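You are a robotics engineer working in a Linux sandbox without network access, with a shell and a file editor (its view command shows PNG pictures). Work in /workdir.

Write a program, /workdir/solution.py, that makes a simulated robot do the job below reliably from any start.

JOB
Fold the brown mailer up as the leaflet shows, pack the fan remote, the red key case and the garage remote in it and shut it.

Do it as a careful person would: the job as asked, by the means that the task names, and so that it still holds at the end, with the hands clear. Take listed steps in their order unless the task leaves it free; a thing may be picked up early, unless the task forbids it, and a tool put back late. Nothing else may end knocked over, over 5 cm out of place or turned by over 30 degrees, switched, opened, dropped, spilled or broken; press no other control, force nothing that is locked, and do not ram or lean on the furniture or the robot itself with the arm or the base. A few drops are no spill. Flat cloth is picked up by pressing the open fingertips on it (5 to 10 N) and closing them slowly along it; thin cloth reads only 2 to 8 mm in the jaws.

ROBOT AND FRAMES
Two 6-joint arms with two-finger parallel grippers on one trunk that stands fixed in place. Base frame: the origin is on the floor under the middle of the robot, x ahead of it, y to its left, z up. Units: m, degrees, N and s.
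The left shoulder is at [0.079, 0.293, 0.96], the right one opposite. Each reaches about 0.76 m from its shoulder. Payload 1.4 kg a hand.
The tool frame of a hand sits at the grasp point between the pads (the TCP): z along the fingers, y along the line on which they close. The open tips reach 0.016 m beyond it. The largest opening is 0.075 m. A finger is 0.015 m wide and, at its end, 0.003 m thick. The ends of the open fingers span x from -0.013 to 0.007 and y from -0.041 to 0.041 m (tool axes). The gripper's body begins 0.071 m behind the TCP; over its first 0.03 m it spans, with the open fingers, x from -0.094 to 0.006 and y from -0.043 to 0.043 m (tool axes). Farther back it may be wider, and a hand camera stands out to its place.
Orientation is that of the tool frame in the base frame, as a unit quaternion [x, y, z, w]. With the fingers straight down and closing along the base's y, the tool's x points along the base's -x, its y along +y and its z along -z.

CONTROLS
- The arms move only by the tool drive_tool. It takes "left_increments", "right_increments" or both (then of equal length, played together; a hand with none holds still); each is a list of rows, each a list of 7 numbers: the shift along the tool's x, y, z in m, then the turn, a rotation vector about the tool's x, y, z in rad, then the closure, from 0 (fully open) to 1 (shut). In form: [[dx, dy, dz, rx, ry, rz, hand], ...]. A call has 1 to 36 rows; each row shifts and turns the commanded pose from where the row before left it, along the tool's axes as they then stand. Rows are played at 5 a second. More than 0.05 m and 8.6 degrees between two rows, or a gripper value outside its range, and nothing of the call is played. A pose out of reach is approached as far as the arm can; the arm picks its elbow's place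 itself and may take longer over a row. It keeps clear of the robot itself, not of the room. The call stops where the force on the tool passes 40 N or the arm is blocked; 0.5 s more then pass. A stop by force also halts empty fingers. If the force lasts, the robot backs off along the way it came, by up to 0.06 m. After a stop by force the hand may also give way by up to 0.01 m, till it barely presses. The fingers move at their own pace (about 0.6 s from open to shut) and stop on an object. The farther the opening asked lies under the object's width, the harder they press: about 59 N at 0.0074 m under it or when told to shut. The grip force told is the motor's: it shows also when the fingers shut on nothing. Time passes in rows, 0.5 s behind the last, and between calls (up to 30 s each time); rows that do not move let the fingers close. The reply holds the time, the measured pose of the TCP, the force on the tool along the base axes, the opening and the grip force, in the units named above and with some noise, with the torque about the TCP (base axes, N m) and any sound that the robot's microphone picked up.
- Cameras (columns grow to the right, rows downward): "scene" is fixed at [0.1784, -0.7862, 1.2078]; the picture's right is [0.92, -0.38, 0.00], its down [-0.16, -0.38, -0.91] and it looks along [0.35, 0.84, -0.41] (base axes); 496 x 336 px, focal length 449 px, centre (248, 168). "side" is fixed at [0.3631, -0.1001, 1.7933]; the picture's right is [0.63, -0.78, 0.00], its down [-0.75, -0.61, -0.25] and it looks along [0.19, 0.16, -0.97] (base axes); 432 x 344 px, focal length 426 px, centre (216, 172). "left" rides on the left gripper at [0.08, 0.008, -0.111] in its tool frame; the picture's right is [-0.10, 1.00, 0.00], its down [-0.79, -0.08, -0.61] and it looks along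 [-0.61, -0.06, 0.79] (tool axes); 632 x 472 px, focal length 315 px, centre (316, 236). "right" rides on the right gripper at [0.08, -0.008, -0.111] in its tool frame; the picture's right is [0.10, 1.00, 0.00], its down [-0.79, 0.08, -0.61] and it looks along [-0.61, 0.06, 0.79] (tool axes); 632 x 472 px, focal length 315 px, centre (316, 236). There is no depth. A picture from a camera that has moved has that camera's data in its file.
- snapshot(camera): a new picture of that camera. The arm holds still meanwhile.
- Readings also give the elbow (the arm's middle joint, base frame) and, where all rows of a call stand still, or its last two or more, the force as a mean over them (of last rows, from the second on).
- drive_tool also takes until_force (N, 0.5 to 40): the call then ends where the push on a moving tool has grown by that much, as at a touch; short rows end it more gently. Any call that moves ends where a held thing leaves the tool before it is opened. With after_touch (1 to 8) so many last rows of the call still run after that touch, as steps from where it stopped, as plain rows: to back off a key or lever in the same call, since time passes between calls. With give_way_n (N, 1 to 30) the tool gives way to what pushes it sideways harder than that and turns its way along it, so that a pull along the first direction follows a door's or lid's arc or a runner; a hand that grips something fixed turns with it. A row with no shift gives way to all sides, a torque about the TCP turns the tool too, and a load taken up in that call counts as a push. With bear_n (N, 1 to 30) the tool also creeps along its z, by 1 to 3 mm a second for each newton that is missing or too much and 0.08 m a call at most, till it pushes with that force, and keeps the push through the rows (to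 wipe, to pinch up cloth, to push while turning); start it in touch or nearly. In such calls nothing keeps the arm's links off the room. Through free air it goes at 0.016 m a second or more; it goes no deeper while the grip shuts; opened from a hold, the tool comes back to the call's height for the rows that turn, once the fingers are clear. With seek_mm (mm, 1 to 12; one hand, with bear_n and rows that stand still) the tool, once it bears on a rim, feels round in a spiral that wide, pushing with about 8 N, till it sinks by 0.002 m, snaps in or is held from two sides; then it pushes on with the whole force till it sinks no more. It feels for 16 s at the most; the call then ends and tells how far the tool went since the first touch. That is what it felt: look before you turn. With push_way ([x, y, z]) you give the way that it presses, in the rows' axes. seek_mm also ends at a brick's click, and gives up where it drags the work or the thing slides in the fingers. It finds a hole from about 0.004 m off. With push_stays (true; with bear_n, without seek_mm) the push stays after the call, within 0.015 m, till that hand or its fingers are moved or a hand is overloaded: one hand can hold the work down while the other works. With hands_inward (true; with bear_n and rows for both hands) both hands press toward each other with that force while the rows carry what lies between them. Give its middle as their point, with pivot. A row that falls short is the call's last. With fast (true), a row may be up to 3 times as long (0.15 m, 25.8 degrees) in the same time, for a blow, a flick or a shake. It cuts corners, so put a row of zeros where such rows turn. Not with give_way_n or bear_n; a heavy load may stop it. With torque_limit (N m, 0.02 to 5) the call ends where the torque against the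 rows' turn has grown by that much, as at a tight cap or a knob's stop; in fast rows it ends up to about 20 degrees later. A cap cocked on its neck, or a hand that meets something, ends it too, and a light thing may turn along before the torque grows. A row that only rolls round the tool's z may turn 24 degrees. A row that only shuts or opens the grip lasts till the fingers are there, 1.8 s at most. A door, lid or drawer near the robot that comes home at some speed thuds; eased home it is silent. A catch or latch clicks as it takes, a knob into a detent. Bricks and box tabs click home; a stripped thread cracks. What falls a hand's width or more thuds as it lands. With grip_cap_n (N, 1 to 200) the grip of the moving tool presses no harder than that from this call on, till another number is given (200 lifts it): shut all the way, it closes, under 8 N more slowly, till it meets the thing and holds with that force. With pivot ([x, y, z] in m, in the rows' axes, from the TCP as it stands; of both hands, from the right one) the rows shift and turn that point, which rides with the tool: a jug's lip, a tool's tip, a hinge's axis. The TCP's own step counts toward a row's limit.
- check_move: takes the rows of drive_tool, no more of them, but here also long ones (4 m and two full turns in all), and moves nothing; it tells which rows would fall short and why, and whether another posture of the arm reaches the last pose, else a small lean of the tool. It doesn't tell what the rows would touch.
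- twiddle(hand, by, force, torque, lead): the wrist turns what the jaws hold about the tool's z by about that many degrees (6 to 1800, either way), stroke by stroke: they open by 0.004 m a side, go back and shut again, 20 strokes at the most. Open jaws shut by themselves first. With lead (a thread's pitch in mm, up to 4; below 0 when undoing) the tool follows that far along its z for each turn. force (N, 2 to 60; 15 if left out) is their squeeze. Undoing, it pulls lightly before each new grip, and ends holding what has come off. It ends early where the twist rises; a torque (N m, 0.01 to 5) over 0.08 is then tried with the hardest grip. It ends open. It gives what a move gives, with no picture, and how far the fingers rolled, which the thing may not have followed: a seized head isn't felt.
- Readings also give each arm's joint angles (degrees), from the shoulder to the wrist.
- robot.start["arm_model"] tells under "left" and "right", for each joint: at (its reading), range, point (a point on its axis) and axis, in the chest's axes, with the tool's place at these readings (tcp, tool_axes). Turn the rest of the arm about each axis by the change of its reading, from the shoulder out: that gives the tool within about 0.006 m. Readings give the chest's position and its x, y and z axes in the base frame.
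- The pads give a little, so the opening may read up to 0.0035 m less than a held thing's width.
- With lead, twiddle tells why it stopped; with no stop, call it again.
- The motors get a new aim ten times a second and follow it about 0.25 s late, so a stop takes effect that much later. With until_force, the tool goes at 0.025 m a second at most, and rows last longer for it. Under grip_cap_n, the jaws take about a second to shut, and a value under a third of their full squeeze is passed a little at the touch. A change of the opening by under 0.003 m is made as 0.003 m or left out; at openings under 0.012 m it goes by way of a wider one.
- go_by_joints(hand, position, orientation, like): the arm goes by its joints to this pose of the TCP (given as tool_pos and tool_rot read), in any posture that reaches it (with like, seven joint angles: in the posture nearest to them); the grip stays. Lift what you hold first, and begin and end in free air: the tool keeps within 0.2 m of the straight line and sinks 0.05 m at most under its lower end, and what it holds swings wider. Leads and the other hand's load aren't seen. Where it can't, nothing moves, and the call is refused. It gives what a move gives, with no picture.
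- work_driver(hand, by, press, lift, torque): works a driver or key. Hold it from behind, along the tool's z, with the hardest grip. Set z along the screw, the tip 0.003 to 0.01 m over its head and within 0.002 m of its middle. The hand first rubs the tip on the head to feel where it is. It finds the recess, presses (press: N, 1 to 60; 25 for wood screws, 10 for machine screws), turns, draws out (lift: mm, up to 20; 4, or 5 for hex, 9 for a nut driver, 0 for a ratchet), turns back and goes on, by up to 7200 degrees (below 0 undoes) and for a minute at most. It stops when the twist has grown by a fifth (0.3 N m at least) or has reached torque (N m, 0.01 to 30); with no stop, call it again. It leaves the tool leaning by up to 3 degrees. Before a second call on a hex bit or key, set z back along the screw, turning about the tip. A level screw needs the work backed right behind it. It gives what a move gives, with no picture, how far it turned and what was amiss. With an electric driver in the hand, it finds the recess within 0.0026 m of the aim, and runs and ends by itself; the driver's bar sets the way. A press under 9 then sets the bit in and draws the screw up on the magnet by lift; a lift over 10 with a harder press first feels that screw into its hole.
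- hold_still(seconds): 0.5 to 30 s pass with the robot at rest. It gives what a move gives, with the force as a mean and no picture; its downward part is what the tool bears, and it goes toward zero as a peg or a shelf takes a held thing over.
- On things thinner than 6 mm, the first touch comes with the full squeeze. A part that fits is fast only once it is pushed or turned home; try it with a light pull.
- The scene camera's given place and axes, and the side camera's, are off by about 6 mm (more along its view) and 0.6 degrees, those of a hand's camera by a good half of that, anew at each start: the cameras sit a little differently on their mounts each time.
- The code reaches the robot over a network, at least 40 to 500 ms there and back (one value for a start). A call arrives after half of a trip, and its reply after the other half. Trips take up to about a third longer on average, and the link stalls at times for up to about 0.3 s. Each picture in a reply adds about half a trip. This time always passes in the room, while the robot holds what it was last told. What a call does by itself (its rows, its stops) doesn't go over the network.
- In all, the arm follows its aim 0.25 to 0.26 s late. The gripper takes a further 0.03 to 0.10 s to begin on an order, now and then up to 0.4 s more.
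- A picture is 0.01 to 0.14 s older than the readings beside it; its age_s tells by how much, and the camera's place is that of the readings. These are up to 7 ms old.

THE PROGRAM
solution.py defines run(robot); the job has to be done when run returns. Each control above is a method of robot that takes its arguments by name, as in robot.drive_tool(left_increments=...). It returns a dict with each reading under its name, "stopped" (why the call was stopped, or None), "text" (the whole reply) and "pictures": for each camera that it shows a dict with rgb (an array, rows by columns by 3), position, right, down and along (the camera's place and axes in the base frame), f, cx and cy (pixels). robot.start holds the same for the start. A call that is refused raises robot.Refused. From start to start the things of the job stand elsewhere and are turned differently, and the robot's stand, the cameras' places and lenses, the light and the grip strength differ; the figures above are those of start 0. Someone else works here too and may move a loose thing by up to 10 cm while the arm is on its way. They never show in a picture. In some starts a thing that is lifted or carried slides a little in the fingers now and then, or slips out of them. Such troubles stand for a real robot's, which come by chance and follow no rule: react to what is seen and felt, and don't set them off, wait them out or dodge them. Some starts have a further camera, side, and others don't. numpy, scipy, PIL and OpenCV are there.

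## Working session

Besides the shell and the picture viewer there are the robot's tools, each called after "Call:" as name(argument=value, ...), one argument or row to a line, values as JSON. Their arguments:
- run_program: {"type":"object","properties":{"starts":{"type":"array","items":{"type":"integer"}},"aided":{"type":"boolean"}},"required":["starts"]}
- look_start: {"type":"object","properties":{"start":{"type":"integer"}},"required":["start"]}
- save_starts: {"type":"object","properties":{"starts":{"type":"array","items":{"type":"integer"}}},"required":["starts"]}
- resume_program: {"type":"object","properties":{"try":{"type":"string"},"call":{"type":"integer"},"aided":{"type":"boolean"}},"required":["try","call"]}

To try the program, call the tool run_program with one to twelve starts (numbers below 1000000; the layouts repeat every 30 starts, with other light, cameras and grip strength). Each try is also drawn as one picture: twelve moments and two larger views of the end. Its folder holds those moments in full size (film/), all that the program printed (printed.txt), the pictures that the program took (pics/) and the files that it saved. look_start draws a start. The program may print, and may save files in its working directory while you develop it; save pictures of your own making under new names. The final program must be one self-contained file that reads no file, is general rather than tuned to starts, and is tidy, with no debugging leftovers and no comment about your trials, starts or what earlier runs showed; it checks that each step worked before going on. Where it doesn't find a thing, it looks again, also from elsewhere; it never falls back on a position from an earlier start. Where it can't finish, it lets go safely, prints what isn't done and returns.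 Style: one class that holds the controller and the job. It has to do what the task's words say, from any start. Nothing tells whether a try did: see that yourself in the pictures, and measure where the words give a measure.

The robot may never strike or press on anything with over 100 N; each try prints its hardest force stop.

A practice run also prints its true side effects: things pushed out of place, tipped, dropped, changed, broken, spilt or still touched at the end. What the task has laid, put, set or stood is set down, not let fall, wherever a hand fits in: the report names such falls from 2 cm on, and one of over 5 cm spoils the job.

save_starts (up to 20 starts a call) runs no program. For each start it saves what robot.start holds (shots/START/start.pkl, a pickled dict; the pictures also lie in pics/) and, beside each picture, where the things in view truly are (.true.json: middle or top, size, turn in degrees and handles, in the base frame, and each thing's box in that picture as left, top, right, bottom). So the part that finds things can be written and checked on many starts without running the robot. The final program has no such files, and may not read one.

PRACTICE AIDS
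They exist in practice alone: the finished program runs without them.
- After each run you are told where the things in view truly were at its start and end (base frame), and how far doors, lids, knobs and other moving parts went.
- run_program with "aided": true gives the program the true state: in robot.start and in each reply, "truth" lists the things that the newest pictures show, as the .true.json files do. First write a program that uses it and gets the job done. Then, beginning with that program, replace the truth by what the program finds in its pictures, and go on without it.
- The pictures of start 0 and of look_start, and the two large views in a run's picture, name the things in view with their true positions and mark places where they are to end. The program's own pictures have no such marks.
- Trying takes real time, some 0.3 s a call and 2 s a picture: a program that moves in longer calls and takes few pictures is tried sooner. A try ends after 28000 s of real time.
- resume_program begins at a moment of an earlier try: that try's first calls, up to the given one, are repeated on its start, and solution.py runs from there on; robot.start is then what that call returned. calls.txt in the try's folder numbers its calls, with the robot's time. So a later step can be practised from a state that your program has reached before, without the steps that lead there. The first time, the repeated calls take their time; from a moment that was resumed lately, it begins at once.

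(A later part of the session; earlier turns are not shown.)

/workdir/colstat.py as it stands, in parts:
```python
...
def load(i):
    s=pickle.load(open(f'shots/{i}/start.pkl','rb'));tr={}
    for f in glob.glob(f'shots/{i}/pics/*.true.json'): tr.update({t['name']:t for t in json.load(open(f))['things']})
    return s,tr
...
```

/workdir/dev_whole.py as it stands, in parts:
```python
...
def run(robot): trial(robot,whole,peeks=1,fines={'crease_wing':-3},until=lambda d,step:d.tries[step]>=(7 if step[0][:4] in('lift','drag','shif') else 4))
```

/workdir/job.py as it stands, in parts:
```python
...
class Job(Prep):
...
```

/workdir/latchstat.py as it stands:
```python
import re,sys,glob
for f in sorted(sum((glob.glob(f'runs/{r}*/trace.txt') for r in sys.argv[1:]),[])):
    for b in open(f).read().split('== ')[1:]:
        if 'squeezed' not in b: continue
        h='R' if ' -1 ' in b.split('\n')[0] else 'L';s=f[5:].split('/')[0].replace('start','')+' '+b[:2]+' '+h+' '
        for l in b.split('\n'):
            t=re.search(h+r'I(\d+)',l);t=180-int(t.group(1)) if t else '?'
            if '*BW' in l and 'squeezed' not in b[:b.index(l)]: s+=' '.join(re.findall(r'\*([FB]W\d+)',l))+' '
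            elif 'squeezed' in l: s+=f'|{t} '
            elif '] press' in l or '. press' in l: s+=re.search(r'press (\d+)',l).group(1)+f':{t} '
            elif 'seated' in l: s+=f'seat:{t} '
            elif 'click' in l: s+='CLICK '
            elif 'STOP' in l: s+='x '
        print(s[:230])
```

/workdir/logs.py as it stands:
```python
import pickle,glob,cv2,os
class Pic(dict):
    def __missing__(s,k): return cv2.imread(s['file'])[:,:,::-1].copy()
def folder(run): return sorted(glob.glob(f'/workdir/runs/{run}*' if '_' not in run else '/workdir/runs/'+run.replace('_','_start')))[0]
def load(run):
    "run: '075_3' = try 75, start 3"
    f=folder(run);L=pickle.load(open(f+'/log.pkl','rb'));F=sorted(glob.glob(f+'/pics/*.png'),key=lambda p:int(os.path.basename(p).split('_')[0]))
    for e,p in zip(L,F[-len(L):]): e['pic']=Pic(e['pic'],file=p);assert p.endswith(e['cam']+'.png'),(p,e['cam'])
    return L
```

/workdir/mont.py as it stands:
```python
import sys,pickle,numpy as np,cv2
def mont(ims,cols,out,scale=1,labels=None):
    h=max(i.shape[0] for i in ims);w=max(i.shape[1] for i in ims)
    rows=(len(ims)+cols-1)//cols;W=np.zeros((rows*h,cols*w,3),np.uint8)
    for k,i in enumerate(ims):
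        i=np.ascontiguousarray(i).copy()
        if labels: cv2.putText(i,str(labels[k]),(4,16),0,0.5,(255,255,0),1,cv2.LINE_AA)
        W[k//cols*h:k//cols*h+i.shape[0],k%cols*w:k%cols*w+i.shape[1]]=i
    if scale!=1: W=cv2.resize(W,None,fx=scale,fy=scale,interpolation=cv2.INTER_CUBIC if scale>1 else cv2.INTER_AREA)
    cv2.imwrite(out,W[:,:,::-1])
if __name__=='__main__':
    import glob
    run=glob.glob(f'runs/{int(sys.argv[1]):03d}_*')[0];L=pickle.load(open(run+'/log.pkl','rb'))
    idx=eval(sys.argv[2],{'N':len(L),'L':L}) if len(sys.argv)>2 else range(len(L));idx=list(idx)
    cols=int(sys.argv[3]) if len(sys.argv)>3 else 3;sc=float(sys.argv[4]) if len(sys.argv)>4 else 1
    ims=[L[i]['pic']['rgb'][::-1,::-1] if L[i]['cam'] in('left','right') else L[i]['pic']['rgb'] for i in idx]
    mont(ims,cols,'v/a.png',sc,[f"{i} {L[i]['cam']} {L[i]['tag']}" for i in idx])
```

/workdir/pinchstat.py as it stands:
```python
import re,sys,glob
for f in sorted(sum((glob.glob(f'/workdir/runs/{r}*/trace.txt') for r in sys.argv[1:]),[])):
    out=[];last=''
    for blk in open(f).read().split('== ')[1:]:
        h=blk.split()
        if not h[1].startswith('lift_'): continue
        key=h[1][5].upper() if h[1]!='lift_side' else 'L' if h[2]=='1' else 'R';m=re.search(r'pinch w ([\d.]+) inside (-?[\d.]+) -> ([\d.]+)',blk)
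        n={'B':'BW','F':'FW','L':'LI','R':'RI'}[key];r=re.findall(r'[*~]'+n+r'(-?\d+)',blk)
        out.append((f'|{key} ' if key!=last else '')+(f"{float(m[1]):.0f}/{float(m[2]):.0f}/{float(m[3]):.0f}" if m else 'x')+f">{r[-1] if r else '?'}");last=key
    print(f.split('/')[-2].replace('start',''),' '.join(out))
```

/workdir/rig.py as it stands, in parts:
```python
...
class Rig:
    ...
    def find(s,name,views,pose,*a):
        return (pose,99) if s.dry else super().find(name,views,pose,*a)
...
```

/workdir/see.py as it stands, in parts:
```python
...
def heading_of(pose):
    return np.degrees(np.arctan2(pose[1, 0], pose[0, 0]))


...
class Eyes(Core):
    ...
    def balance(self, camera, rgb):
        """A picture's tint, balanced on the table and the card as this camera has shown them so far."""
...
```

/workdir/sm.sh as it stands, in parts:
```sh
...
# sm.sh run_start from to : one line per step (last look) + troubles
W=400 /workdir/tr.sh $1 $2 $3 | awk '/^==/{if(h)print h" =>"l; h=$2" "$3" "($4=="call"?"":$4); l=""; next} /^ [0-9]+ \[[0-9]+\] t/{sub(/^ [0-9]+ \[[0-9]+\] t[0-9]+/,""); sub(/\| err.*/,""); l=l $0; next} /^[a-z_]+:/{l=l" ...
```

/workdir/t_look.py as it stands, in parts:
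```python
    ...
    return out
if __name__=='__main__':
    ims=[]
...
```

```bash
cd /workdir && cat see.py
```

```text
from core import *

# A picture with its camera's pose; `tint` holds log red/green and blue/green over the table's, and log brightness.
View = namedtuple('View', 'pose f centre tint joints')
# Flat panels of one thickness: a millimetre map of which lies where, and points along their rims.
Shape = namedtuple('Shape', 'thickness labels panel points normals')
# The rim points that a camera sees: where, the picture's direction across them, and whether a panel lies beyond.
Contour = namedtuple('Contour', 'panel points across backed')


def label_at(labels, points):
    cells = np.clip(points[..., :2] + 300.5, 0, 599).astype(int)
    return labels[cells[..., 0], cells[..., 1]]


def shape(outlines, thickness, spacing):
    labels, rim = np.full((600, 600), -1, np.int8), []
    for index, outline in enumerate(outlines):
        corners = np.array(outline, float)
        cv2.fillPoly(labels, [np.rint(corners[:, ::-1] + 300).astype(np.int32)], index)
        sense = np.sign(cv2.contourArea(corners.astype(np.float32), True))
        for a, b in zip(corners, np.roll(corners, -1, 0)):
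            length = np.linalg.norm(b - a)
            count = int(length / spacing + 0.4)
            rim += [(index, *(a + (b - a) * (i + 0.5) / count), thickness / 2, *(sense * (b - a)[::-1] * (1, -1) / length), 0)
                    for i in range(count)]
    rim = np.array(rim)
    rim = rim[label_at(labels, rim[:, 1:4] + 1.5 * rim[:, 4:]) <= rim[:, 0]]
    return Shape(thickness, labels, rim[:, 0].astype(int), rim[:, 1:4], rim[:, 4:])


def slab(length, width, corner=6.0):
    x, y = length / 2, width / 2
    quarter = [(x, y - corner), (x - corner, y)]
    half = quarter + [(-a, b) for a, b in quarter[::-1]]
    return shape([half + [(a, -b) for a, b in half[::-1]]], 17.0, 5.0)


BLANK = shape([panel[3] for panel in PANELS.values()], CARD, 8.0)
SAGGING = ('front', 'back', ('outer', LEFT), ('outer', RIGHT))
THINGS = {'red key case': (82, 42), 'fan remote': (88, 40), 'garage remote': (72, 40)}
CELL = 5
GRID = np.dstack([*np.meshgrid(np.arange(100, 900, CELL), np.arange(-600, 600, CELL), indexing='ij'),
                  np.full((160, 240), TABLE)])
FLOOR = np.dstack([*np.meshgrid(np.arange(-38, 44), np.arange(-72, 73), indexing='ij'), np.full((82, 145), 18)])
SHAPES = {'mailer': BLANK, **{name: slab(*size) for name, size in THINGS.items()}}


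def ramp(values, low, high):
    return np.clip((values - low) / (high - low), 0, 1)


def colours(view, name):
    """For each pixel: how much it looks like this thing, how much like what the thing lies on, and its brightness."""
    red, blue, light = np.moveaxis(view.tint, 2, 0)
    warmth, purple = ramp(2.53 * red - 1.62 * blue, 0.2, 0.8), 0.54 * red + 0.84 * blue
    foreign, dark = ramp(purple, 0.04, 0.12), ramp(light, -0.7, -1.2)
    if name == 'mailer':
        own, ground = warmth * ramp(red, 0.8, 0.6) * ramp(purple, 0.2, 0.1), (1 - warmth) * (1 - foreign) * (1 - dark)
    elif name == 'red key case':
        own, ground = ramp(purple, 0.08, 0.22) * ramp(red, 0.2, 0.35), ramp(purple, 0.16, 0.06) * (1 - dark)
    else:
        if name == 'fan remote':
            foreign = ramp(purple + 0.15 * np.maximum(light, 0), 0.04, 0.11)
            own = foreign * ramp(light, -0.6, -0.2)
        else:
            own = np.maximum(dark, foreign * ramp(light, 0.1, -0.2))
        own, ground = own * ramp(red, 0.4, 0.25), (1 - foreign) * (1 - dark)
    return np.dstack([own, ground, light]).astype(np.float32)


def project(view, points):
    return view.centre + view.f * points[..., :2] / np.maximum(points[..., 2:], 1)


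def pixels(image, places):
    return cv2.remap(image, places.astype(np.float32), None, cv2.INTER_LINEAR)


def contents(view, box):
    """The square millimetres of the mailer's floor on which something lies."""
    red, blue, light = np.moveaxis(pixels(view.tint, project(view, apply(inverse(view.pose) @ box, FLOOR))), 2, 0)
    card = (2.53 * red - 1.62 * blue > 0.8) & (red < 0.75) & (light > -2.1)
    return cv2.blur(card.astype(np.float32), (9, 9)) < 0.45


def placed(poses, panel, points):
    return np.einsum('nij,nj->ni', poses[panel, :3, :3], points) + poses[panel, :3, 3]


def nearest_panel(body, poses, rays):
    """Which panel each of a camera's rays meets first, or -1."""
    eyes = -np.einsum('pji,pj->pi', poses[:, :3, :3], poses[:, :3, 3])
    ways = rays @ poses[:, :3, :3]
    depth = (body.thickness / 2 - eyes[:, 2:]) / (ways[..., 2] + 1e-9)
    hit = (label_at(body.labels, eyes[:, None] + depth[..., None] * ways) == np.arange(len(poses))[:, None]) & (depth > 0)
    return np.where(hit.any(0), np.where(hit, depth, np.inf).argmin(0), -1)


def contour(body, poses):
    """The rim of a body whose panels have these poses in a camera's frame."""
    points, axes = placed(poses, body.panel, body.points), poses[body.panel, :3, :3]
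    outward = np.einsum('nij,nj->ni', axes, body.normals)
    across = np.cross(points, np.cross(axes[:, :, 2], outward))
    across *= np.sign(np.sum(across * outward, 1))[:, None] / (np.linalg.norm(across, axis=1)[:, None] + 1e-9)
    inside, outside = np.split(nearest_panel(body, poses, np.r_[points - 2 * across, points + 2 * across]), 2)
    seen = (inside == body.panel) & (outside != body.panel) & (points[:, 2] > 60)
    bent = np.sum(axes[:, :, 2] * poses[outside, :3, 2], 1) < 0.97
    lift = np.sum((points - poses[outside, :3, 3]) * poses[outside, :3, 2], 1) - body.thickness / 2
    seen &= (outside < 0) | bent | (np.abs(lift) > 6)
    rim = body.points + np.outer(np.sign(np.sum(across * axes[:, :, 2], 1)), (0, 0, body.thickness / 2))
    across = across[seen, :2]
    return Contour(body.panel[seen], rim[seen], across / np.linalg.norm(across, axis=1)[:, None], outside[seen] >= 0)


def evidence(image, rim, places, reach):
    """How much the picture looks like the rim at these places, judged `reach` pixels to either side of them."""
    step = reach[:, None] * rim.across
    (own, ground, light), (beyond, ground_beyond, light_beyond) = (
        np.moveaxis(pixels(image, places + sign * step), 2, 0) for sign in (-1, 1))
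    shade = beyond * np.tanh(np.abs(light - light_beyond) / 0.25)
    edge = np.where(rim.backed, 0.9 * shade - 0.2 * beyond - 0.5 * ground_beyond,
                    0.5 + 0.5 * ground_beyond + 0.6 * shade - beyond)
    return own * edge - ground


def score(body, views, images, poses, reach, shifts=np.zeros((1, 3))):
    """The evidence for a body with these panel poses, for each of the shifts; `reach` in millimetres."""
    total = np.zeros(len(shifts))
    for view, image in zip(views, images):
        local = inverse(view.pose) @ poses
        rim = contour(body, local)
        if len(rim.panel):
            points = placed(local, rim.panel, rim.points)
            places = project(view, points + (shifts @ view.pose[:3, :3])[:, None])
            total += evidence(image, rim, places, np.maximum(1.3, reach * view.f / points[:, 2])).sum(1)
    return total


def on_map(cells, points):
    index = np.clip(np.rint((points - GRID[0, 0])[..., :2] / CELL).astype(int), 0, np.array(cells.shape) - 1)
    return cells[index[..., 0], index[..., 1]]


def search(body, views, images, poses, centre, radius, turns, step, allowed=None):
    """The best of the body's places on a grid, as a move in the table's plane; `turns` are about `centre`."""
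    line = step * np.arange(-(radius // step), radius // step + 1)
    shifts = np.array([(x, y, 0) for x in line for y in line])
    if allowed is not None:
        shifts = shifts[on_map(allowed, centre + shifts) | ~shifts.any(1)]
    moves = [frame(position=centre) @ frame(rz(angle)) @ frame(position=-centre) for angle in turns]
    scores = np.array([score(body, views, images, move @ poses, 0.8 * step, shifts) for move in moves])
    best = np.unravel_index(scores.argmax(), scores.shape)
    return frame(position=shifts[best[1]]) @ moves[best[0]], scores[best]


def fit(body, views, images, model, spread, reaches, start=None):
    """Draw a body's rims onto the pictures' edges.

    `model` gives, for deviations of the given spread, the panels' poses in each camera's frame.
    Returns the deviations, their covariance, and how much of the rim was found less what speaks against it.
    """
    x = np.zeros(len(spread)) if start is None else start
    for reach in reaches:
        poses, nudged = model(x), [model(x + 0.01 * unit) for unit in np.eye(len(x))]
        normal, gradient, found = np.diag(1 / np.square(spread)), -x / np.square(spread), 0.0
        for index, (view, image) in enumerate(zip(views, images)):
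            rim = contour(body, poses[index])
            if not len(rim.panel):
                continue
            points = placed(poses[index], rim.panel, rim.points)
            places, scale = project(view, points), view.f / points[:, 2]
            offsets = np.linspace(-1, 1, 21)[:, None] * np.maximum(3, reach * scale)
            strength = evidence(image, rim, places + offsets[..., None] * rim.across, np.maximum(1.3, 0.2 * reach * scale))
            weights = np.maximum(strength - 0.15, 0) ** 2 * np.hanning(23)[1:-1, None]
            miss = (weights * offsets).sum(0) / (weights.sum(0) + 1e-9) / scale
            trust = np.sqrt(weights.max(0)) / (1 + (3 * miss / reach) ** 2) / 4
            slopes = np.array([np.sum((project(view, placed(other[index], rim.panel, rim.points)) - places) * rim.across, 1)
                               for other in nudged]) / (0.01 * scale)
            normal, gradient = normal + (slopes * trust) @ slopes.T, gradient + (slopes * trust) @ miss
            found += max(0, strength[8:13].max(0).sum())
        x = x + np.linalg.solve(normal, gradient)
    return x, np.linalg.inv(normal), found


def nudge(x):
    """A move by three lengths and a rotation vector in degrees."""
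    return frame(spin(np.radians(x[3:6])), x[:3])


def slide(x):
    """A move in the table's plane: x, y and a turn."""
    return frame(rz(x[2]), (x[0], x[1], 0))


def heading_of(pose):
    return np.degrees(np.arctan2(pose[1, 0], pose[0, 0]))


def camera_pose(picture):
    axes = np.c_[picture['right'], picture['down'], picture['along']]
    return frame(Rotation.from_matrix(axes).as_matrix(), 1000 * np.array(picture['position']))


def panel_poses(box, angles):
    return box @ np.array(list(folded(angles).values()))


def offset_between(a, b):
    """How far b lies from a on the table, and by what angle it is turned."""
    return np.linalg.norm(b[:2, 3] - a[:2, 3]), heading_of(inverse(a) @ b)


class Eyes(Core):
    def __init__(self, robot):
        super().__init__(robot)
        cameras = robot.start['pictures']
        self.fixed = [camera for camera in cameras if camera not in HAND.values()]
        self.holder = {side: inverse(self.read_pose(side)) @ camera_pose(cameras[HAND[side]]) for side in SIDES}
        self.lens = {camera: np.eye(4) for camera in cameras}
        self.casts = {}
        self.things = {}
        self.locked = set()

    # ---- seeing ---------------------------------------------------------------------------------

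    def balance(self, camera, rgb):
        """A picture's tint, balanced on the table and the card as this camera has shown them so far."""
        logs = np.log(cv2.GaussianBlur(rgb.astype(np.float32), (0, 0), 0.7) + 8)
        tint = np.dstack([logs[..., 0] - logs[..., 1], logs[..., 2] - logs[..., 1], logs.mean(2)])
        lit = tint[tint[..., 2] > np.log(80)][::3]
        counts = cv2.GaussianBlur(np.histogram2d(*lit[:, :2].T, bins=120, range=[(-0.6, 0.6)] * 2)[0], (0, 0), 2)
        self.casts[camera] = self.casts.get(camera, 0) + np.sqrt(counts[:-28, 18:] * counts[28:, :-18])
        cast = np.array(np.unravel_index(self.casts[camera].argmax(), self.casts[camera].shape)) / 100 - (0.595, 0.415)
        table = lit[np.linalg.norm(lit[:, :2] - cast, axis=1) < 0.05, 2]
        return (tint - (*cast, np.median(table) if len(table) > 200 else np.log(170))).astype(np.float32)

    def view(self, camera, picture=None):
        picture = picture or self.robot.snapshot(camera=camera)['pictures'][camera]
        pose, joints = camera_pose(picture), None
        for side in SIDES:
            if camera == HAND[side]:
                joints = self.solve(side, pose @ inverse(self.holder[side]), self.read_joints(side))[0]
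                pose = self.true_pose(side, joints) @ self.holder[side]
        return View(pose @ self.lens[camera], picture['f'], np.array([picture['cx'], picture['cy']]) - 0.5,
                    self.balance(camera, picture['rgb']), joints)

    def views_of(self, point):
        """New pictures from the fixed cameras and from each hand that looks toward the point."""
        seen = {side: apply(inverse(self.true_pose(side) @ self.holder[side]), point) for side in SIDES}
        hands = [HAND[side] for side, (x, y, z) in seen.items() if 120 < z < 600 and abs(x) < z and abs(y) < 0.75 * z]
        return [self.view(camera) for camera in self.fixed + hands]

    def find(self, name, views, pose, radius):
        """Where a flat-lying thing is within `radius` of `pose`, and how much of its rim shows there."""
        body, images = SHAPES[name], [colours(view, name) for view in views]
        if name == 'mailer':
            panels, rounds = panel_poses(np.eye(4), {}), [(radius, range(0, 360, 10), 20), (21, range(-6, 7, 2), 7)]
        else:
            panels, rounds = np.eye(4)[None], [(radius, range(0, 180, 20), 9, self.open_table), (12, range(-15, 16, 5), 4)]
        for grid in rounds:
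            pose = search(body, views, images, pose @ panels, pose[:3, 3], *grid)[0] @ pose
        x, _, found = fit(body, views, images, lambda x: [inverse(view.pose) @ pose @ slide(x) @ panels for view in views],
                          [20, 20, 10], (12, 8, 6))
        return pose @ slide(x), found

    def follow(self, views, images, box, expected):
        """How well a mailer near this pose and these crease angles can explain the pictures; its pose; its angles."""
        prior = {**self.angles, **expected}
        spread = {name: 25.0 if expected.get(name, 90) != 90 else 6.0 if name in SAGGING else 3.0
                  for name in prior if name not in self.locked}
        angles = dict(prior)
        for reach, step, width in ((5, 6, 3.0), (3, 3, 1.5)):
            box = search(BLANK, views, images, panel_poses(box, angles), box[:3, 3], 3 * reach, (-step / 2, 0, step / 2), reach)[0] @ box
            for name, sigma in spread.items():
                count = width * sigma // step
                angles[name] = max(np.clip(angles[name] + step * np.arange(-count, count + 1), -3, 135), key=lambda angle: score(
                    BLANK, views, images, panel_poses(box, {**angles, name: angle}), reach) - ((angle - prior[name]) / sigma) ** 2)

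        def state(x):
            return box @ slide(x), {**prior, **{name: prior[name] + change for name, change in zip(spread, x[3:])}}

        def model(x):
            poses = panel_poses(*state(x))
            return [inverse(view.pose) @ poses for view in views]

        x = fit(BLANK, views, images, model, [10, 10, 4, *spread.values()], (8, 6, 5),
                np.r_[0, 0, 0, [angles[name] - prior[name] for name in spread]])[0]
        return score(BLANK, views, images, panel_poses(*state(x)), 3)[0], *state(x)

    def look(self, *guesses):
        """Bring the mailer's pose and angles up to date; each guess names creases that may have changed much."""
        views, guesses = self.views_of(self.box[:3, 3] + 40 * UP), guesses or [{}]
        images = [colours(view, 'mailer') for view in views]
        best = max((self.follow(views, images, self.box, guess) for guess in guesses), key=lambda result: result[0])
        for guess in guesses:
            moved = search(BLANK, views, images, panel_poses(self.box, {**self.angles, **guess}), self.box[:3, 3],
                           120, range(-36, 37, 6), 12)[0] @ self.box
            distance, angle = offset_between(best[1], moved)
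            if distance > 15 or abs(angle) > 7:
                other = self.follow(views, images, moved, guess)
                best = other if other[0] > best[0] + 0.2 * abs(best[0]) + 10 else best
        distance, angle = offset_between(self.box, best[1])
        if distance > 8 or abs(angle) > 3:
            best = max((self.follow(views, images, best[1], guess) for guess in guesses), key=lambda result: result[0])
        _, self.box, self.angles = best
        return best[0]

    def confirm(self):
        """Make sure that the mailer is still where the hands are heading."""
        box, angles = self.box, self.angles
        self.look()
        distance, angle = offset_between(box, self.box)
        self.angles = angles
        if distance > 7 or abs(angle) > 3:
            raise RuntimeError('the mailer was moved')
        self.box = box
```

```bash
cd /workdir && cat zoom.py; python - <<'E'
import pickle
L=pickle.load(open('runs/097_start22/log.pkl','rb'))
print([(i,l['cam'],l['call']) for i,l in enumerate(L) if 556<l['call']<563])
L=pickle.load(open('runs/097_start12/log.pkl','rb'))
print([(i,l['cam'],l['call']) for i,l in enumerate(L) if 50<l['call']<70])
L=pickle.load(open('runs/097_start5/log.pkl','rb'))
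print([(i,l['cam'],l['call']) for i,l in enumerate(L) if 495<l['call']<522])
E
grep -n "pinch" runs/097_start12/trace.txt | cut -c1-150; python pinchstat.py 097 | tail -40
```

```text
"zoom.py 075_3 '[idx]' cols half_mm '[dx,dy,dz]' ; half 0 = whole pictures"
import sys,cv2,numpy as np
from mont import mont
from logs import load
L=load(sys.argv[1]);idx=list(eval(sys.argv[2],{'N':len(L)}));cols=int(sys.argv[3]);half=float(sys.argv[4])/1000 if len(sys.argv)>4 else 0.15
off=np.array(eval(sys.argv[5]))/1000 if len(sys.argv)>5 else np.array([0,0,0.05]);ims=[]
for i in idx:
    p=L[i]['pic'];c=[t['centre'] for e in L[:i+1] for t in e['truth'] or [] if t['name']=='brown mailer']
    if half==0: im=cv2.resize(p['rgb'],(440,330),interpolation=cv2.INTER_AREA)
    else:
        X=np.array([*c[-1][:2],0.74])+off-np.array(p['position']);d=X@p['along'];u=np.array([X@p['right'],X@p['down']])/d*p['f']+[p['cx'],p['cy']];r=half/d*p['f']
        k=400/(2*r);im=cv2.warpAffine(p['rgb'],np.array([[k,0,200-k*u[0]],[0,k,165-k*u[1]]]),(400,330),flags=cv2.INTER_CUBIC)
    if L[i]['cam'] in('left','right'): im=im[::-1,::-1]
    ims.append((255*(im/255.)**0.7).astype(np.uint8))
mont(ims,cols,'v/a.png',1,[f"{i} {L[i]['cam']}" for i in idx])
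[(215, 'scene', 559), (216, 'side', 560), (217, 'left', 561)]
[(36, 'scene', 52), (37, 'side', 53), (38, 'left', 54), (39, 'right', 55), (40, 'scene', 65), (41, 'side', 66), (42, 'left', 67), (43, 'right', 68)]
[(205, 'side', 497), (206, 'scene', 503), (207, 'side', 504), (208, 'left', 505), (209, 'right', 506), (210, 'side', 513), (211, 'scene', 518), (212, 'side', 519), (213, 'left', 520), (214, 'right', 521)]
28:  145 . [84] pinch w 55.0 inside -2.1 -> 41.3:   d[ 2. -1.] 2 tilt 0
31:  171 . [93] pinch w 57.8 inside -3.4 -> 54.9: BW32 RBE15  d[ 2. -1.] 1 tilt 0
34:  197 . [102] pinch w 55.0 inside 2.1 -> 54.7: BW53  d[-2.  1.] -0 tilt 0
40:  245 . [119] pinch w 59.8 inside -2.9 -> 59.4: FW31  d[ 0. -1.] 1 tilt 0
43:  270 . [128] pinch w 58.9 inside -6.5 -> 57.4: FW54  d[-2. -1.] -0 tilt 0
57:  368 . [165] pinch w 55.2 inside -6.3 -> 41.9:   d[ 1. -1.] -0 tilt 0
60:  393 . [173] pinch w 52.0 inside -9.5 -> 41.0:   d[ 0. -3.] 0 tilt 0
63:  417 . [181] pinch w 54.9 inside -5.4 -> 54.7: RI42  d[ 1. -1.] 0 tilt 0
66:  440 . [189] pinch w 57.4 inside -6.2 -> 41.8:   d[0. 0.] 1 tilt 0
69:  463 . [197] pinch w 52.5 inside -10.2 -> 41.4:   d[2. 1.] 1 tilt 0
72:  488 . [205] pinch w 53.9 inside -9.6 -> 41.3:   d[3. 2.] 1 tilt 0
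75:  513 . [213] pinch w 55.0 inside -7.9 -> 42.2:   d[ 1. -1.] 0 tilt 0
78:  538 . [221] pinch w 49.1 inside -15.0 -> 41.6:   d[2. 2.] 1 tilt 0
81:  563 . [229] pinch w 55.2 inside -10.4 -> 41.4:   d[-0.  1.] 1 tilt 0
84:  588 . [237] pinch w 47.4 inside -16.7 -> 42.9:   d[2. 2.] 1 tilt 0
097_0 |B 58/-1/55>12 55/2/55>23 |F 60/-2/60>13 57/-4/57>30 |R 56/-6/55>15 |L 55/-7/55>15
097_1 |B 57/0/55>13 55/2/55>24 |F 61/-3/60>13 58/-8/57>27 |R 55/-6/55>18 |L 58/-0/57>17
097_12 |B 55/-2/41>0 58/-3/55>12 55/2/55>24 |F 60/-3/59>13 59/-6/57>28 |R 55/-6/42>0 52/-10/41>0 55/-5/55>16 |L 57/-6/42>0 52/-10/41>0 54/-10/41>0 55/-8/42>0 49/-15/42>0 55/-10/41>0 47/-17/43>0
097_13 |B 58/-1/41>4 57/-0/55>18 |F 61/-1/59>13 |R 55/-6/55>17 |L 56/-5/56>18
097_2 |B x>5 58/3/55>18 |F 60/-1/59>14 |R 55/-6/55>16 |L 55/-7/55>16
097_22 |B 58/-2/55>11 55/2/55>22 |F 61/-2/59>13 59/-5/58>28 |R 54/-9/54>15 |L 58/-4/56>15
097_3 |B 58/-2/55>12 55/2/55>23 |F 61/-3/59>13 59/-10/57>27 |R 55/-5/54>16 |L 58/-3/56>17
097_5 |B 58/0/55>13 55/2/55>23 |F 61/-2/59>13 59/-8/57>28 |R 54/-6/54>15 |L 56/-6/56>17
```

```bash
cd /workdir && python zoom.py 097_22 "[215,216,217]" 3 0 && cp v/a.png v/b.png && python zoom.py 097_12 "[36,37,38,40,41,42]" 3 0 && cp v/a.png v/c.png && python zoom.py 097_5 "[207,209,210,212]" 4 170
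```

```text
(no output)
```

View /workdir/v/b.png

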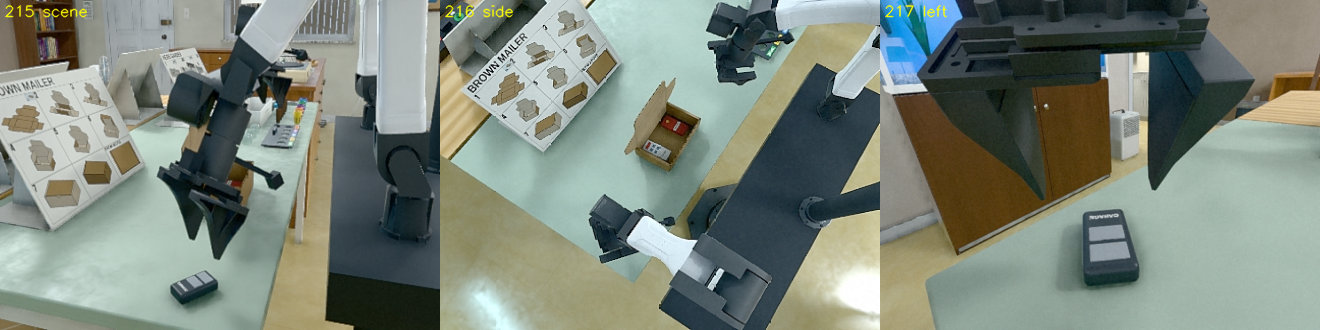

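View /workdir/v/c.png

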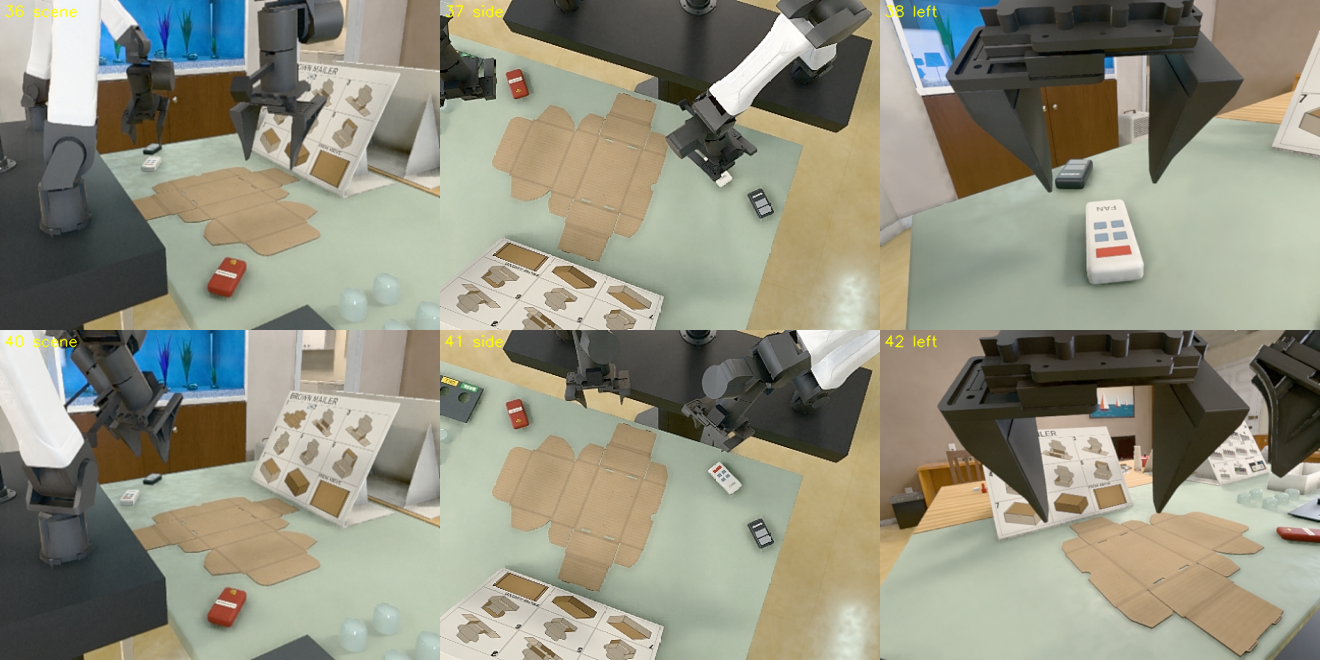

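View /workdir/v/a.png

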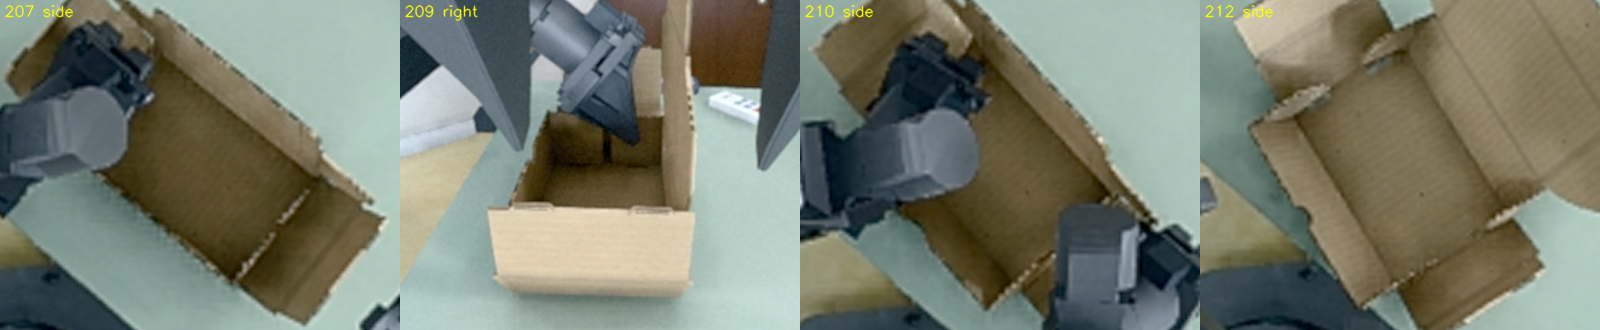

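```bash
cd /workdir && grep -n "squeezed" runs/097_start5/trace.txt; sed -n 505,515p runs/097_start5/calls.txt; python - <<'E'
from logs import load
import cv2,numpy as np
L=load('097_5')
ims=[cv2.resize((255*(L[i]['pic']['rgb']/255.)**0.6).astype(np.uint8),None,fx=1.6,fy=1.6,interpolation=cv2.INTER_CUBIC) for i in (207,210)]
cv2.imwrite('v/a.png',np.hstack(ims)[...,::-1])
E
```

```text
78:  513 . [210] squeezed r tip[ 14 -132  6] e[-18 -39 -17] r[-5 4 -4] F[-2 -8 2] w0.0 g34 other[ 1 43 -5]: LFE104 LBE109 RO37 RT14 RI56  d[-5. 62.] -9 tilt 0
505 821.1 s snapshot
506 821.3 s snapshot
507 826.6 s drive_tool
508 828.7 s drive_tool
509 831.9 s drive_tool
510 836.7 s drive_tool
511 837.9 s drive_tool
512 840.4 s drive_tool
513 840.5 s snapshot
514 844.4 s drive_tool
515 848.9 s drive_tool
```

View /workdir/v/a.png

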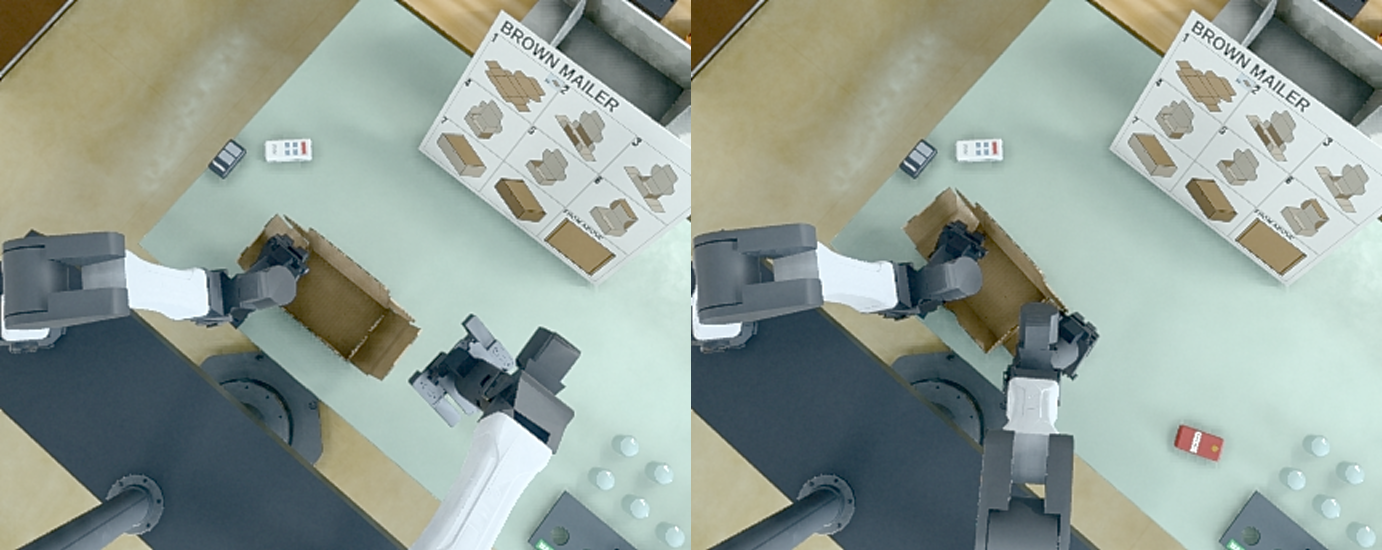

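```bash
cd /workdir && for f in runs/09[4-7]_start*/trace.txt; do grep -A3 "grips" $f | grep -v WARN | grep -A1 grips | grep -E "^ +[0-9]+ \[" | sed -E 's/.*\] -?[0-9]+ (\*FW)/\1/; s/\| err.*//; s/ LI.*//' | tr '\n' ';' | sed "s|^|${f:5:11} |"; echo; done; python latchstat.py 097 | cut -c1-200
cat > t_hover.py <<'E'
import sys,pickle,glob
from rig import *
from logs import load
def state(run,tag):
    st=pickle.load(open(glob.glob(f"/workdir/runs/{run.replace('_','_start')}/mark_{tag}.pkl")[0],'rb'));b=Job.__new__(Job);b.__dict__.update(st);b.tell=lambda *a:None;return b
def views(b,L,idx): return [View(L[i]['pose'],L[i]['pic']['f'],np.array([L[i]['pic']['cx'],L[i]['pic']['cy']])-0.5,b.balance(L[i]['cam'],L[i]['pic']['rgb']),None) for i in idx]
if __name__=='__main__':
    b=state('097_22','21');L=load('097_22');V=views(b,L,[215,216,217]);n='garage remote'
    for sel in ([0],[1],[2],[0,2],[0,1,2]):
        p,f=b.find(n,[V[i] for i in sel],b.things[n],120);print(sel,p[:2,3],heading_of(p).round(1),round(f))
E
python t_hover.py
```

```text
094_start15 *FW88 *BW85 LFE86 LBE90 LO52;
094_start22 *FW88 *BW86 LFE85 LBE89 LO47;
094_start3/ *FW89 *BW83 LFE85 LBE88 LO45;*FW81 *BW84 LFE76 LBE82(+5) LO41;*FW90 *BW80 LFE86(-9) LBE88 LO42;*FW90 *BW81 LFE86(-7) LBE89(+3) LO42;
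094_start9/ *FW88 *BW84 LFE85 LBE90 LO46;
095_start0/ *FW91 *BW80 LFE93 LBE90 LO52;*FW86 *BW92 LFE92 LBE90 LO50;*FW89 *BW87 LFE92 LBE90 LO50;
095_start12 *FW60 *BW92 LFE90 LBE89 LO55;*FW78 *BW92 LFE90 LBE90 LO51;*FW87 *BW81 LFE83 LBE90 LO43;*FW88 *BW82 LFE84(-4) LBE90 LO43;
095_start13 *FW65 *BW92 LFE89 LBE88 LO51;*FW89 *BW82 LFE85 LBE89 LO43;*FW88 *BW90 LFE83 LBE89(+3) LO39(-4);
095_start22 *FW60 *BW92 LFE90 LBE89 LO52;*FW88 *BW82 LFE85 LBE88 LO49;
095_start3/ *FW59 *BW91 LFE88 LBE87 LO50;*FW88 *BW82 LFE87 LBE89 LO43;
095_start5/ *FW60 *BW91 LFE90 LBE88(+4) LO53;*FW60 *BW89 LFE90 LBE89 LO49;*FW60 *BW89 LFE90 LBE89 LO47;
096_start5/ *FW88 *BW90 LFE90 LBE85 LO32;*FW89 *BW89 LFE91 LBE82 LO29;
097_start0/ *FW91 *BW88 LFE100 LBE89 LO52;
097_start1/ *FW88 *BW91 LFE102 LBE89(+3) LO54;

097_start13 *FW89 *BW91 LFE100(+3) LBE88 LO52;
097_start2/ *FW89 *BW88 LFE99 LBE88 LO52;
097_start22 *FW90 *BW91 LFE99 LBE88 LO47;
097_start3/ *FW61 *BW92 LFE101(-4) LBE88 LO52;*FW83 *BW91 LFE101 LBE85 LO20(+5);
097_start5/ *FW89 *BW85 LFE100(-5) LBE88 LO52;*FW60 *BW92 LFE100 LBE88 LO50;*FW60 *BW91 LFE99(+4) LBE85 LO18(+40);*FW86 *BW92 LFE100(-5) LBE88 LO50;
097_0 15 R FW91 BW88 |58 x 16:61 23:63 30:69 35:75 CLICK 30:82 seat:82 
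097_0 16 L |72 x CLICK 16:88 seat:90 
097_1 15 R FW88 BW91 |57 x x 16:62 23:71 CLICK 30:80 seat:82 
097_1 16 L |58 16:60 23:67 30:70 35:70 30:71 30:74 CLICK 30:89 seat:90 
097_13 20 R FW89 BW91 |58 16:61 23:65 CLICK 30:82 seat:85 
097_13 21 L |58 16:61 23:68 CLICK 30:82 seat:84 
097_2 16 R FW89 BW88 |58 x 16:58 23:59 30:59 35:59 30:76 30:76 CLICK 30:87 seat:89 
097_2 17 L |58 x x x 16:64 23:70 CLICK 30:82 seat:84 
097_22 17 R FW90 BW91 |58 x 16:61 23:64 30:70 35:78 CLICK 30:81 seat:82 
097_22 18 L |58 x x x 16:62 CLICK 23:80 seat:81 
097_3 16 R FW83 BW91 |58 x 16:61 23:64 30:69 35:73 CLICK 30:82 seat:83 
097_3 18 L |58 16:61 23:69 30:76 CLICK 35:80 seat:82 
097_5 19 R FW86 BW92 |124 
[0] [361.  362.8] 53.2 19
[1] [448.4 297.2] 89.9 15
[2] [362.8 352.1] 50.8 22
[0, 2] [360.8 353.7] 56.3 11
[0, 1, 2] [360.9 353.8] 56.2 16
```

```bash
cd /workdir && grep -A1 grips runs/097_start3/trace.txt | cut -c1-60; python - <<'E'
from logs import load
import cv2,numpy as np
from mont import mont
ims=[];lab=[]
for r,i in (('097_5',161),('097_5',174),('097_5',187),('097_5',209)):
    L=load(r);im=L[i]['pic']['rgb'][::-1,::-1];ims.append(cv2.resize((255*(im[130:330,220:440]/255.)**0.55).astype(np.uint8),None,fx=2,fy=2,interpolation=cv2.INTER_CUBIC));lab.append(f'{r} {i} {L[i]["cam"]}')
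mont(ims,4,'v/a.png',1,lab)
E
```

```text
  354 . [147] grips 2.2 2.6:   d[-0.  2.] 1 tilt 0
  ! 358 right hand out of reach, approached as far as the ar
--
  378 . [156] grips 2.2 2.2:   d[-1. -0.] -0 tilt 0
  387 [157] t707 q419 [404. -17.] 2 *FW61 *BW92 LFE101(-4) L
--
  405 . [169] grips 2.2 2.6: RFE93  d[-0.  1.] 0 tilt 0
  414 [170] t759 q416 [404. -18.] 2 *FW83 *BW91 LFE101 LBE85
```

View /workdir/v/a.png

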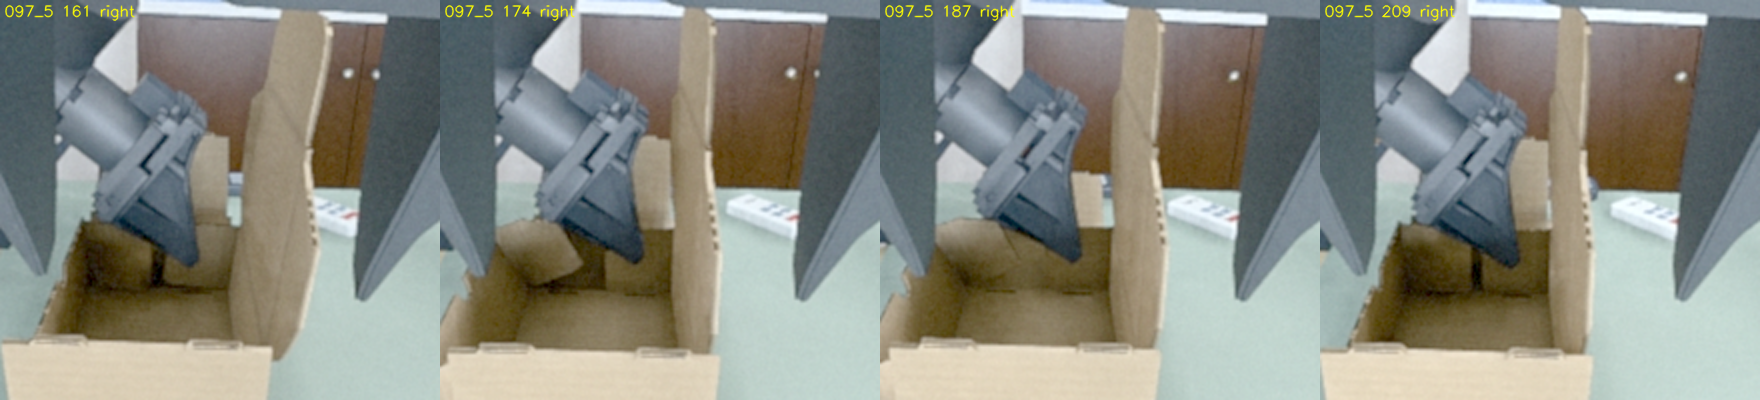

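```bash
cd /workdir; for r in 094 095; do python pinchstat.py $r; done; grep -h -o "squeezed.* g[0-9]*" runs/09[57]_start*/trace.txt | sed -E 's/.* (w[0-9.]+ g[0-9]+)/\1/' | tr '\n' ';'
```

```text
094_12 |B 55/-4/43>0 58/0/43>0 58/0/42>0 56/-2/55>12 56/2/55>20 |F 59/-5/59>10 59/-6/58>25 |R 59/1/50>20 |L 46/-13/41>0 46/-14/41>0 51/-12/43>0 43/-15/41>0 42/-17/40>0 52/-11/41>0 50/-11/42>0
094_15 |B 61/2/44>-0 55/-2/55>12 55/1/55>20 |F 55/-8/46>-4 59/-4/59>8 58/-6/58>25 |R 55/-6/53>16 |L 55/-4/54>16
094_22 |B 62/3/42>-0 56/-2/55>9 60/4/55>17 |F 59/-3/59>10 60/-4/58>26 |R 56/-5/54>17 |L 59/-2/56>17
094_3 |B 58/0/55>11 57/2/55>19 |F 58/-3/58>12 60/-4/57>27 |R 52/-7/52>16 |L 53/-8/52>16
094_9 |B 58/-1/43>-1 61/1/43>-1 56/-2/55>9 55/0/55>19 |F 64/2/46>1 62/-0/59>10 59/-2/56>28 |R 52/-7/51>16 |L 52/-8/42>0 53/-7/51>16
095_0 |B 58/-0/55>14 55/3/55>23 |F 61/-1/60>12 57/-4/57>30 |R 59/-3/56>16 |L 57/-6/56>16
095_12 |B 55/-2/42>-1 54/-6/42>-1 57/1/55>12 55/4/55>23 |F x>1 59/-8/59>11 59/-7/58>28 |R 56/-6/41>0 55/-8/54>16 |L x>5 58/-6/58>20
095_13 |B 58/-1/42>3 58/-3/55>16 55/0/55>26 |F 61/-1/59>14 58/-4/56>29 |R 57/-6/55>16 |L 56/-5/50>16
095_22 |B 58/-1/55>11 55/3/55>21 |F 61/-2/60>12 58/-8/57>28 |R 58/-4/55>16 |L 58/-4/56>16
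095_3 |B 59/1/55>12 55/1/55>23 |F 61/-2/59>12 59/-10/57>28 |R 58/-3/56>18 |L 59/-3/56>16
095_5 |B 58/-0/55>14 55/2/55>24 |F 61/-2/59>13 59/-8/57>29 |R 55/-6/55>16 |L 55/-5/55>17
w9.8 g59;w9.5 g44;w10.2 g39;w9.8 g45;w9.8 g45;w11.2 g39;w9.3 g39;w10.1 g39;w9.6 g45;w10.1 g41;w9.6 g40;w9.6 g42;w10.4 g41;w10.1 g44;w9.8 g42;w9.5 g55;w9.8 g36;w11.5 g34;w9.9 g45;w9.9 g46;w9.5 g38;w10.3 g40;w10.1 g35;w10.0 g40;w9.6 g38;w0.0 g34;
```

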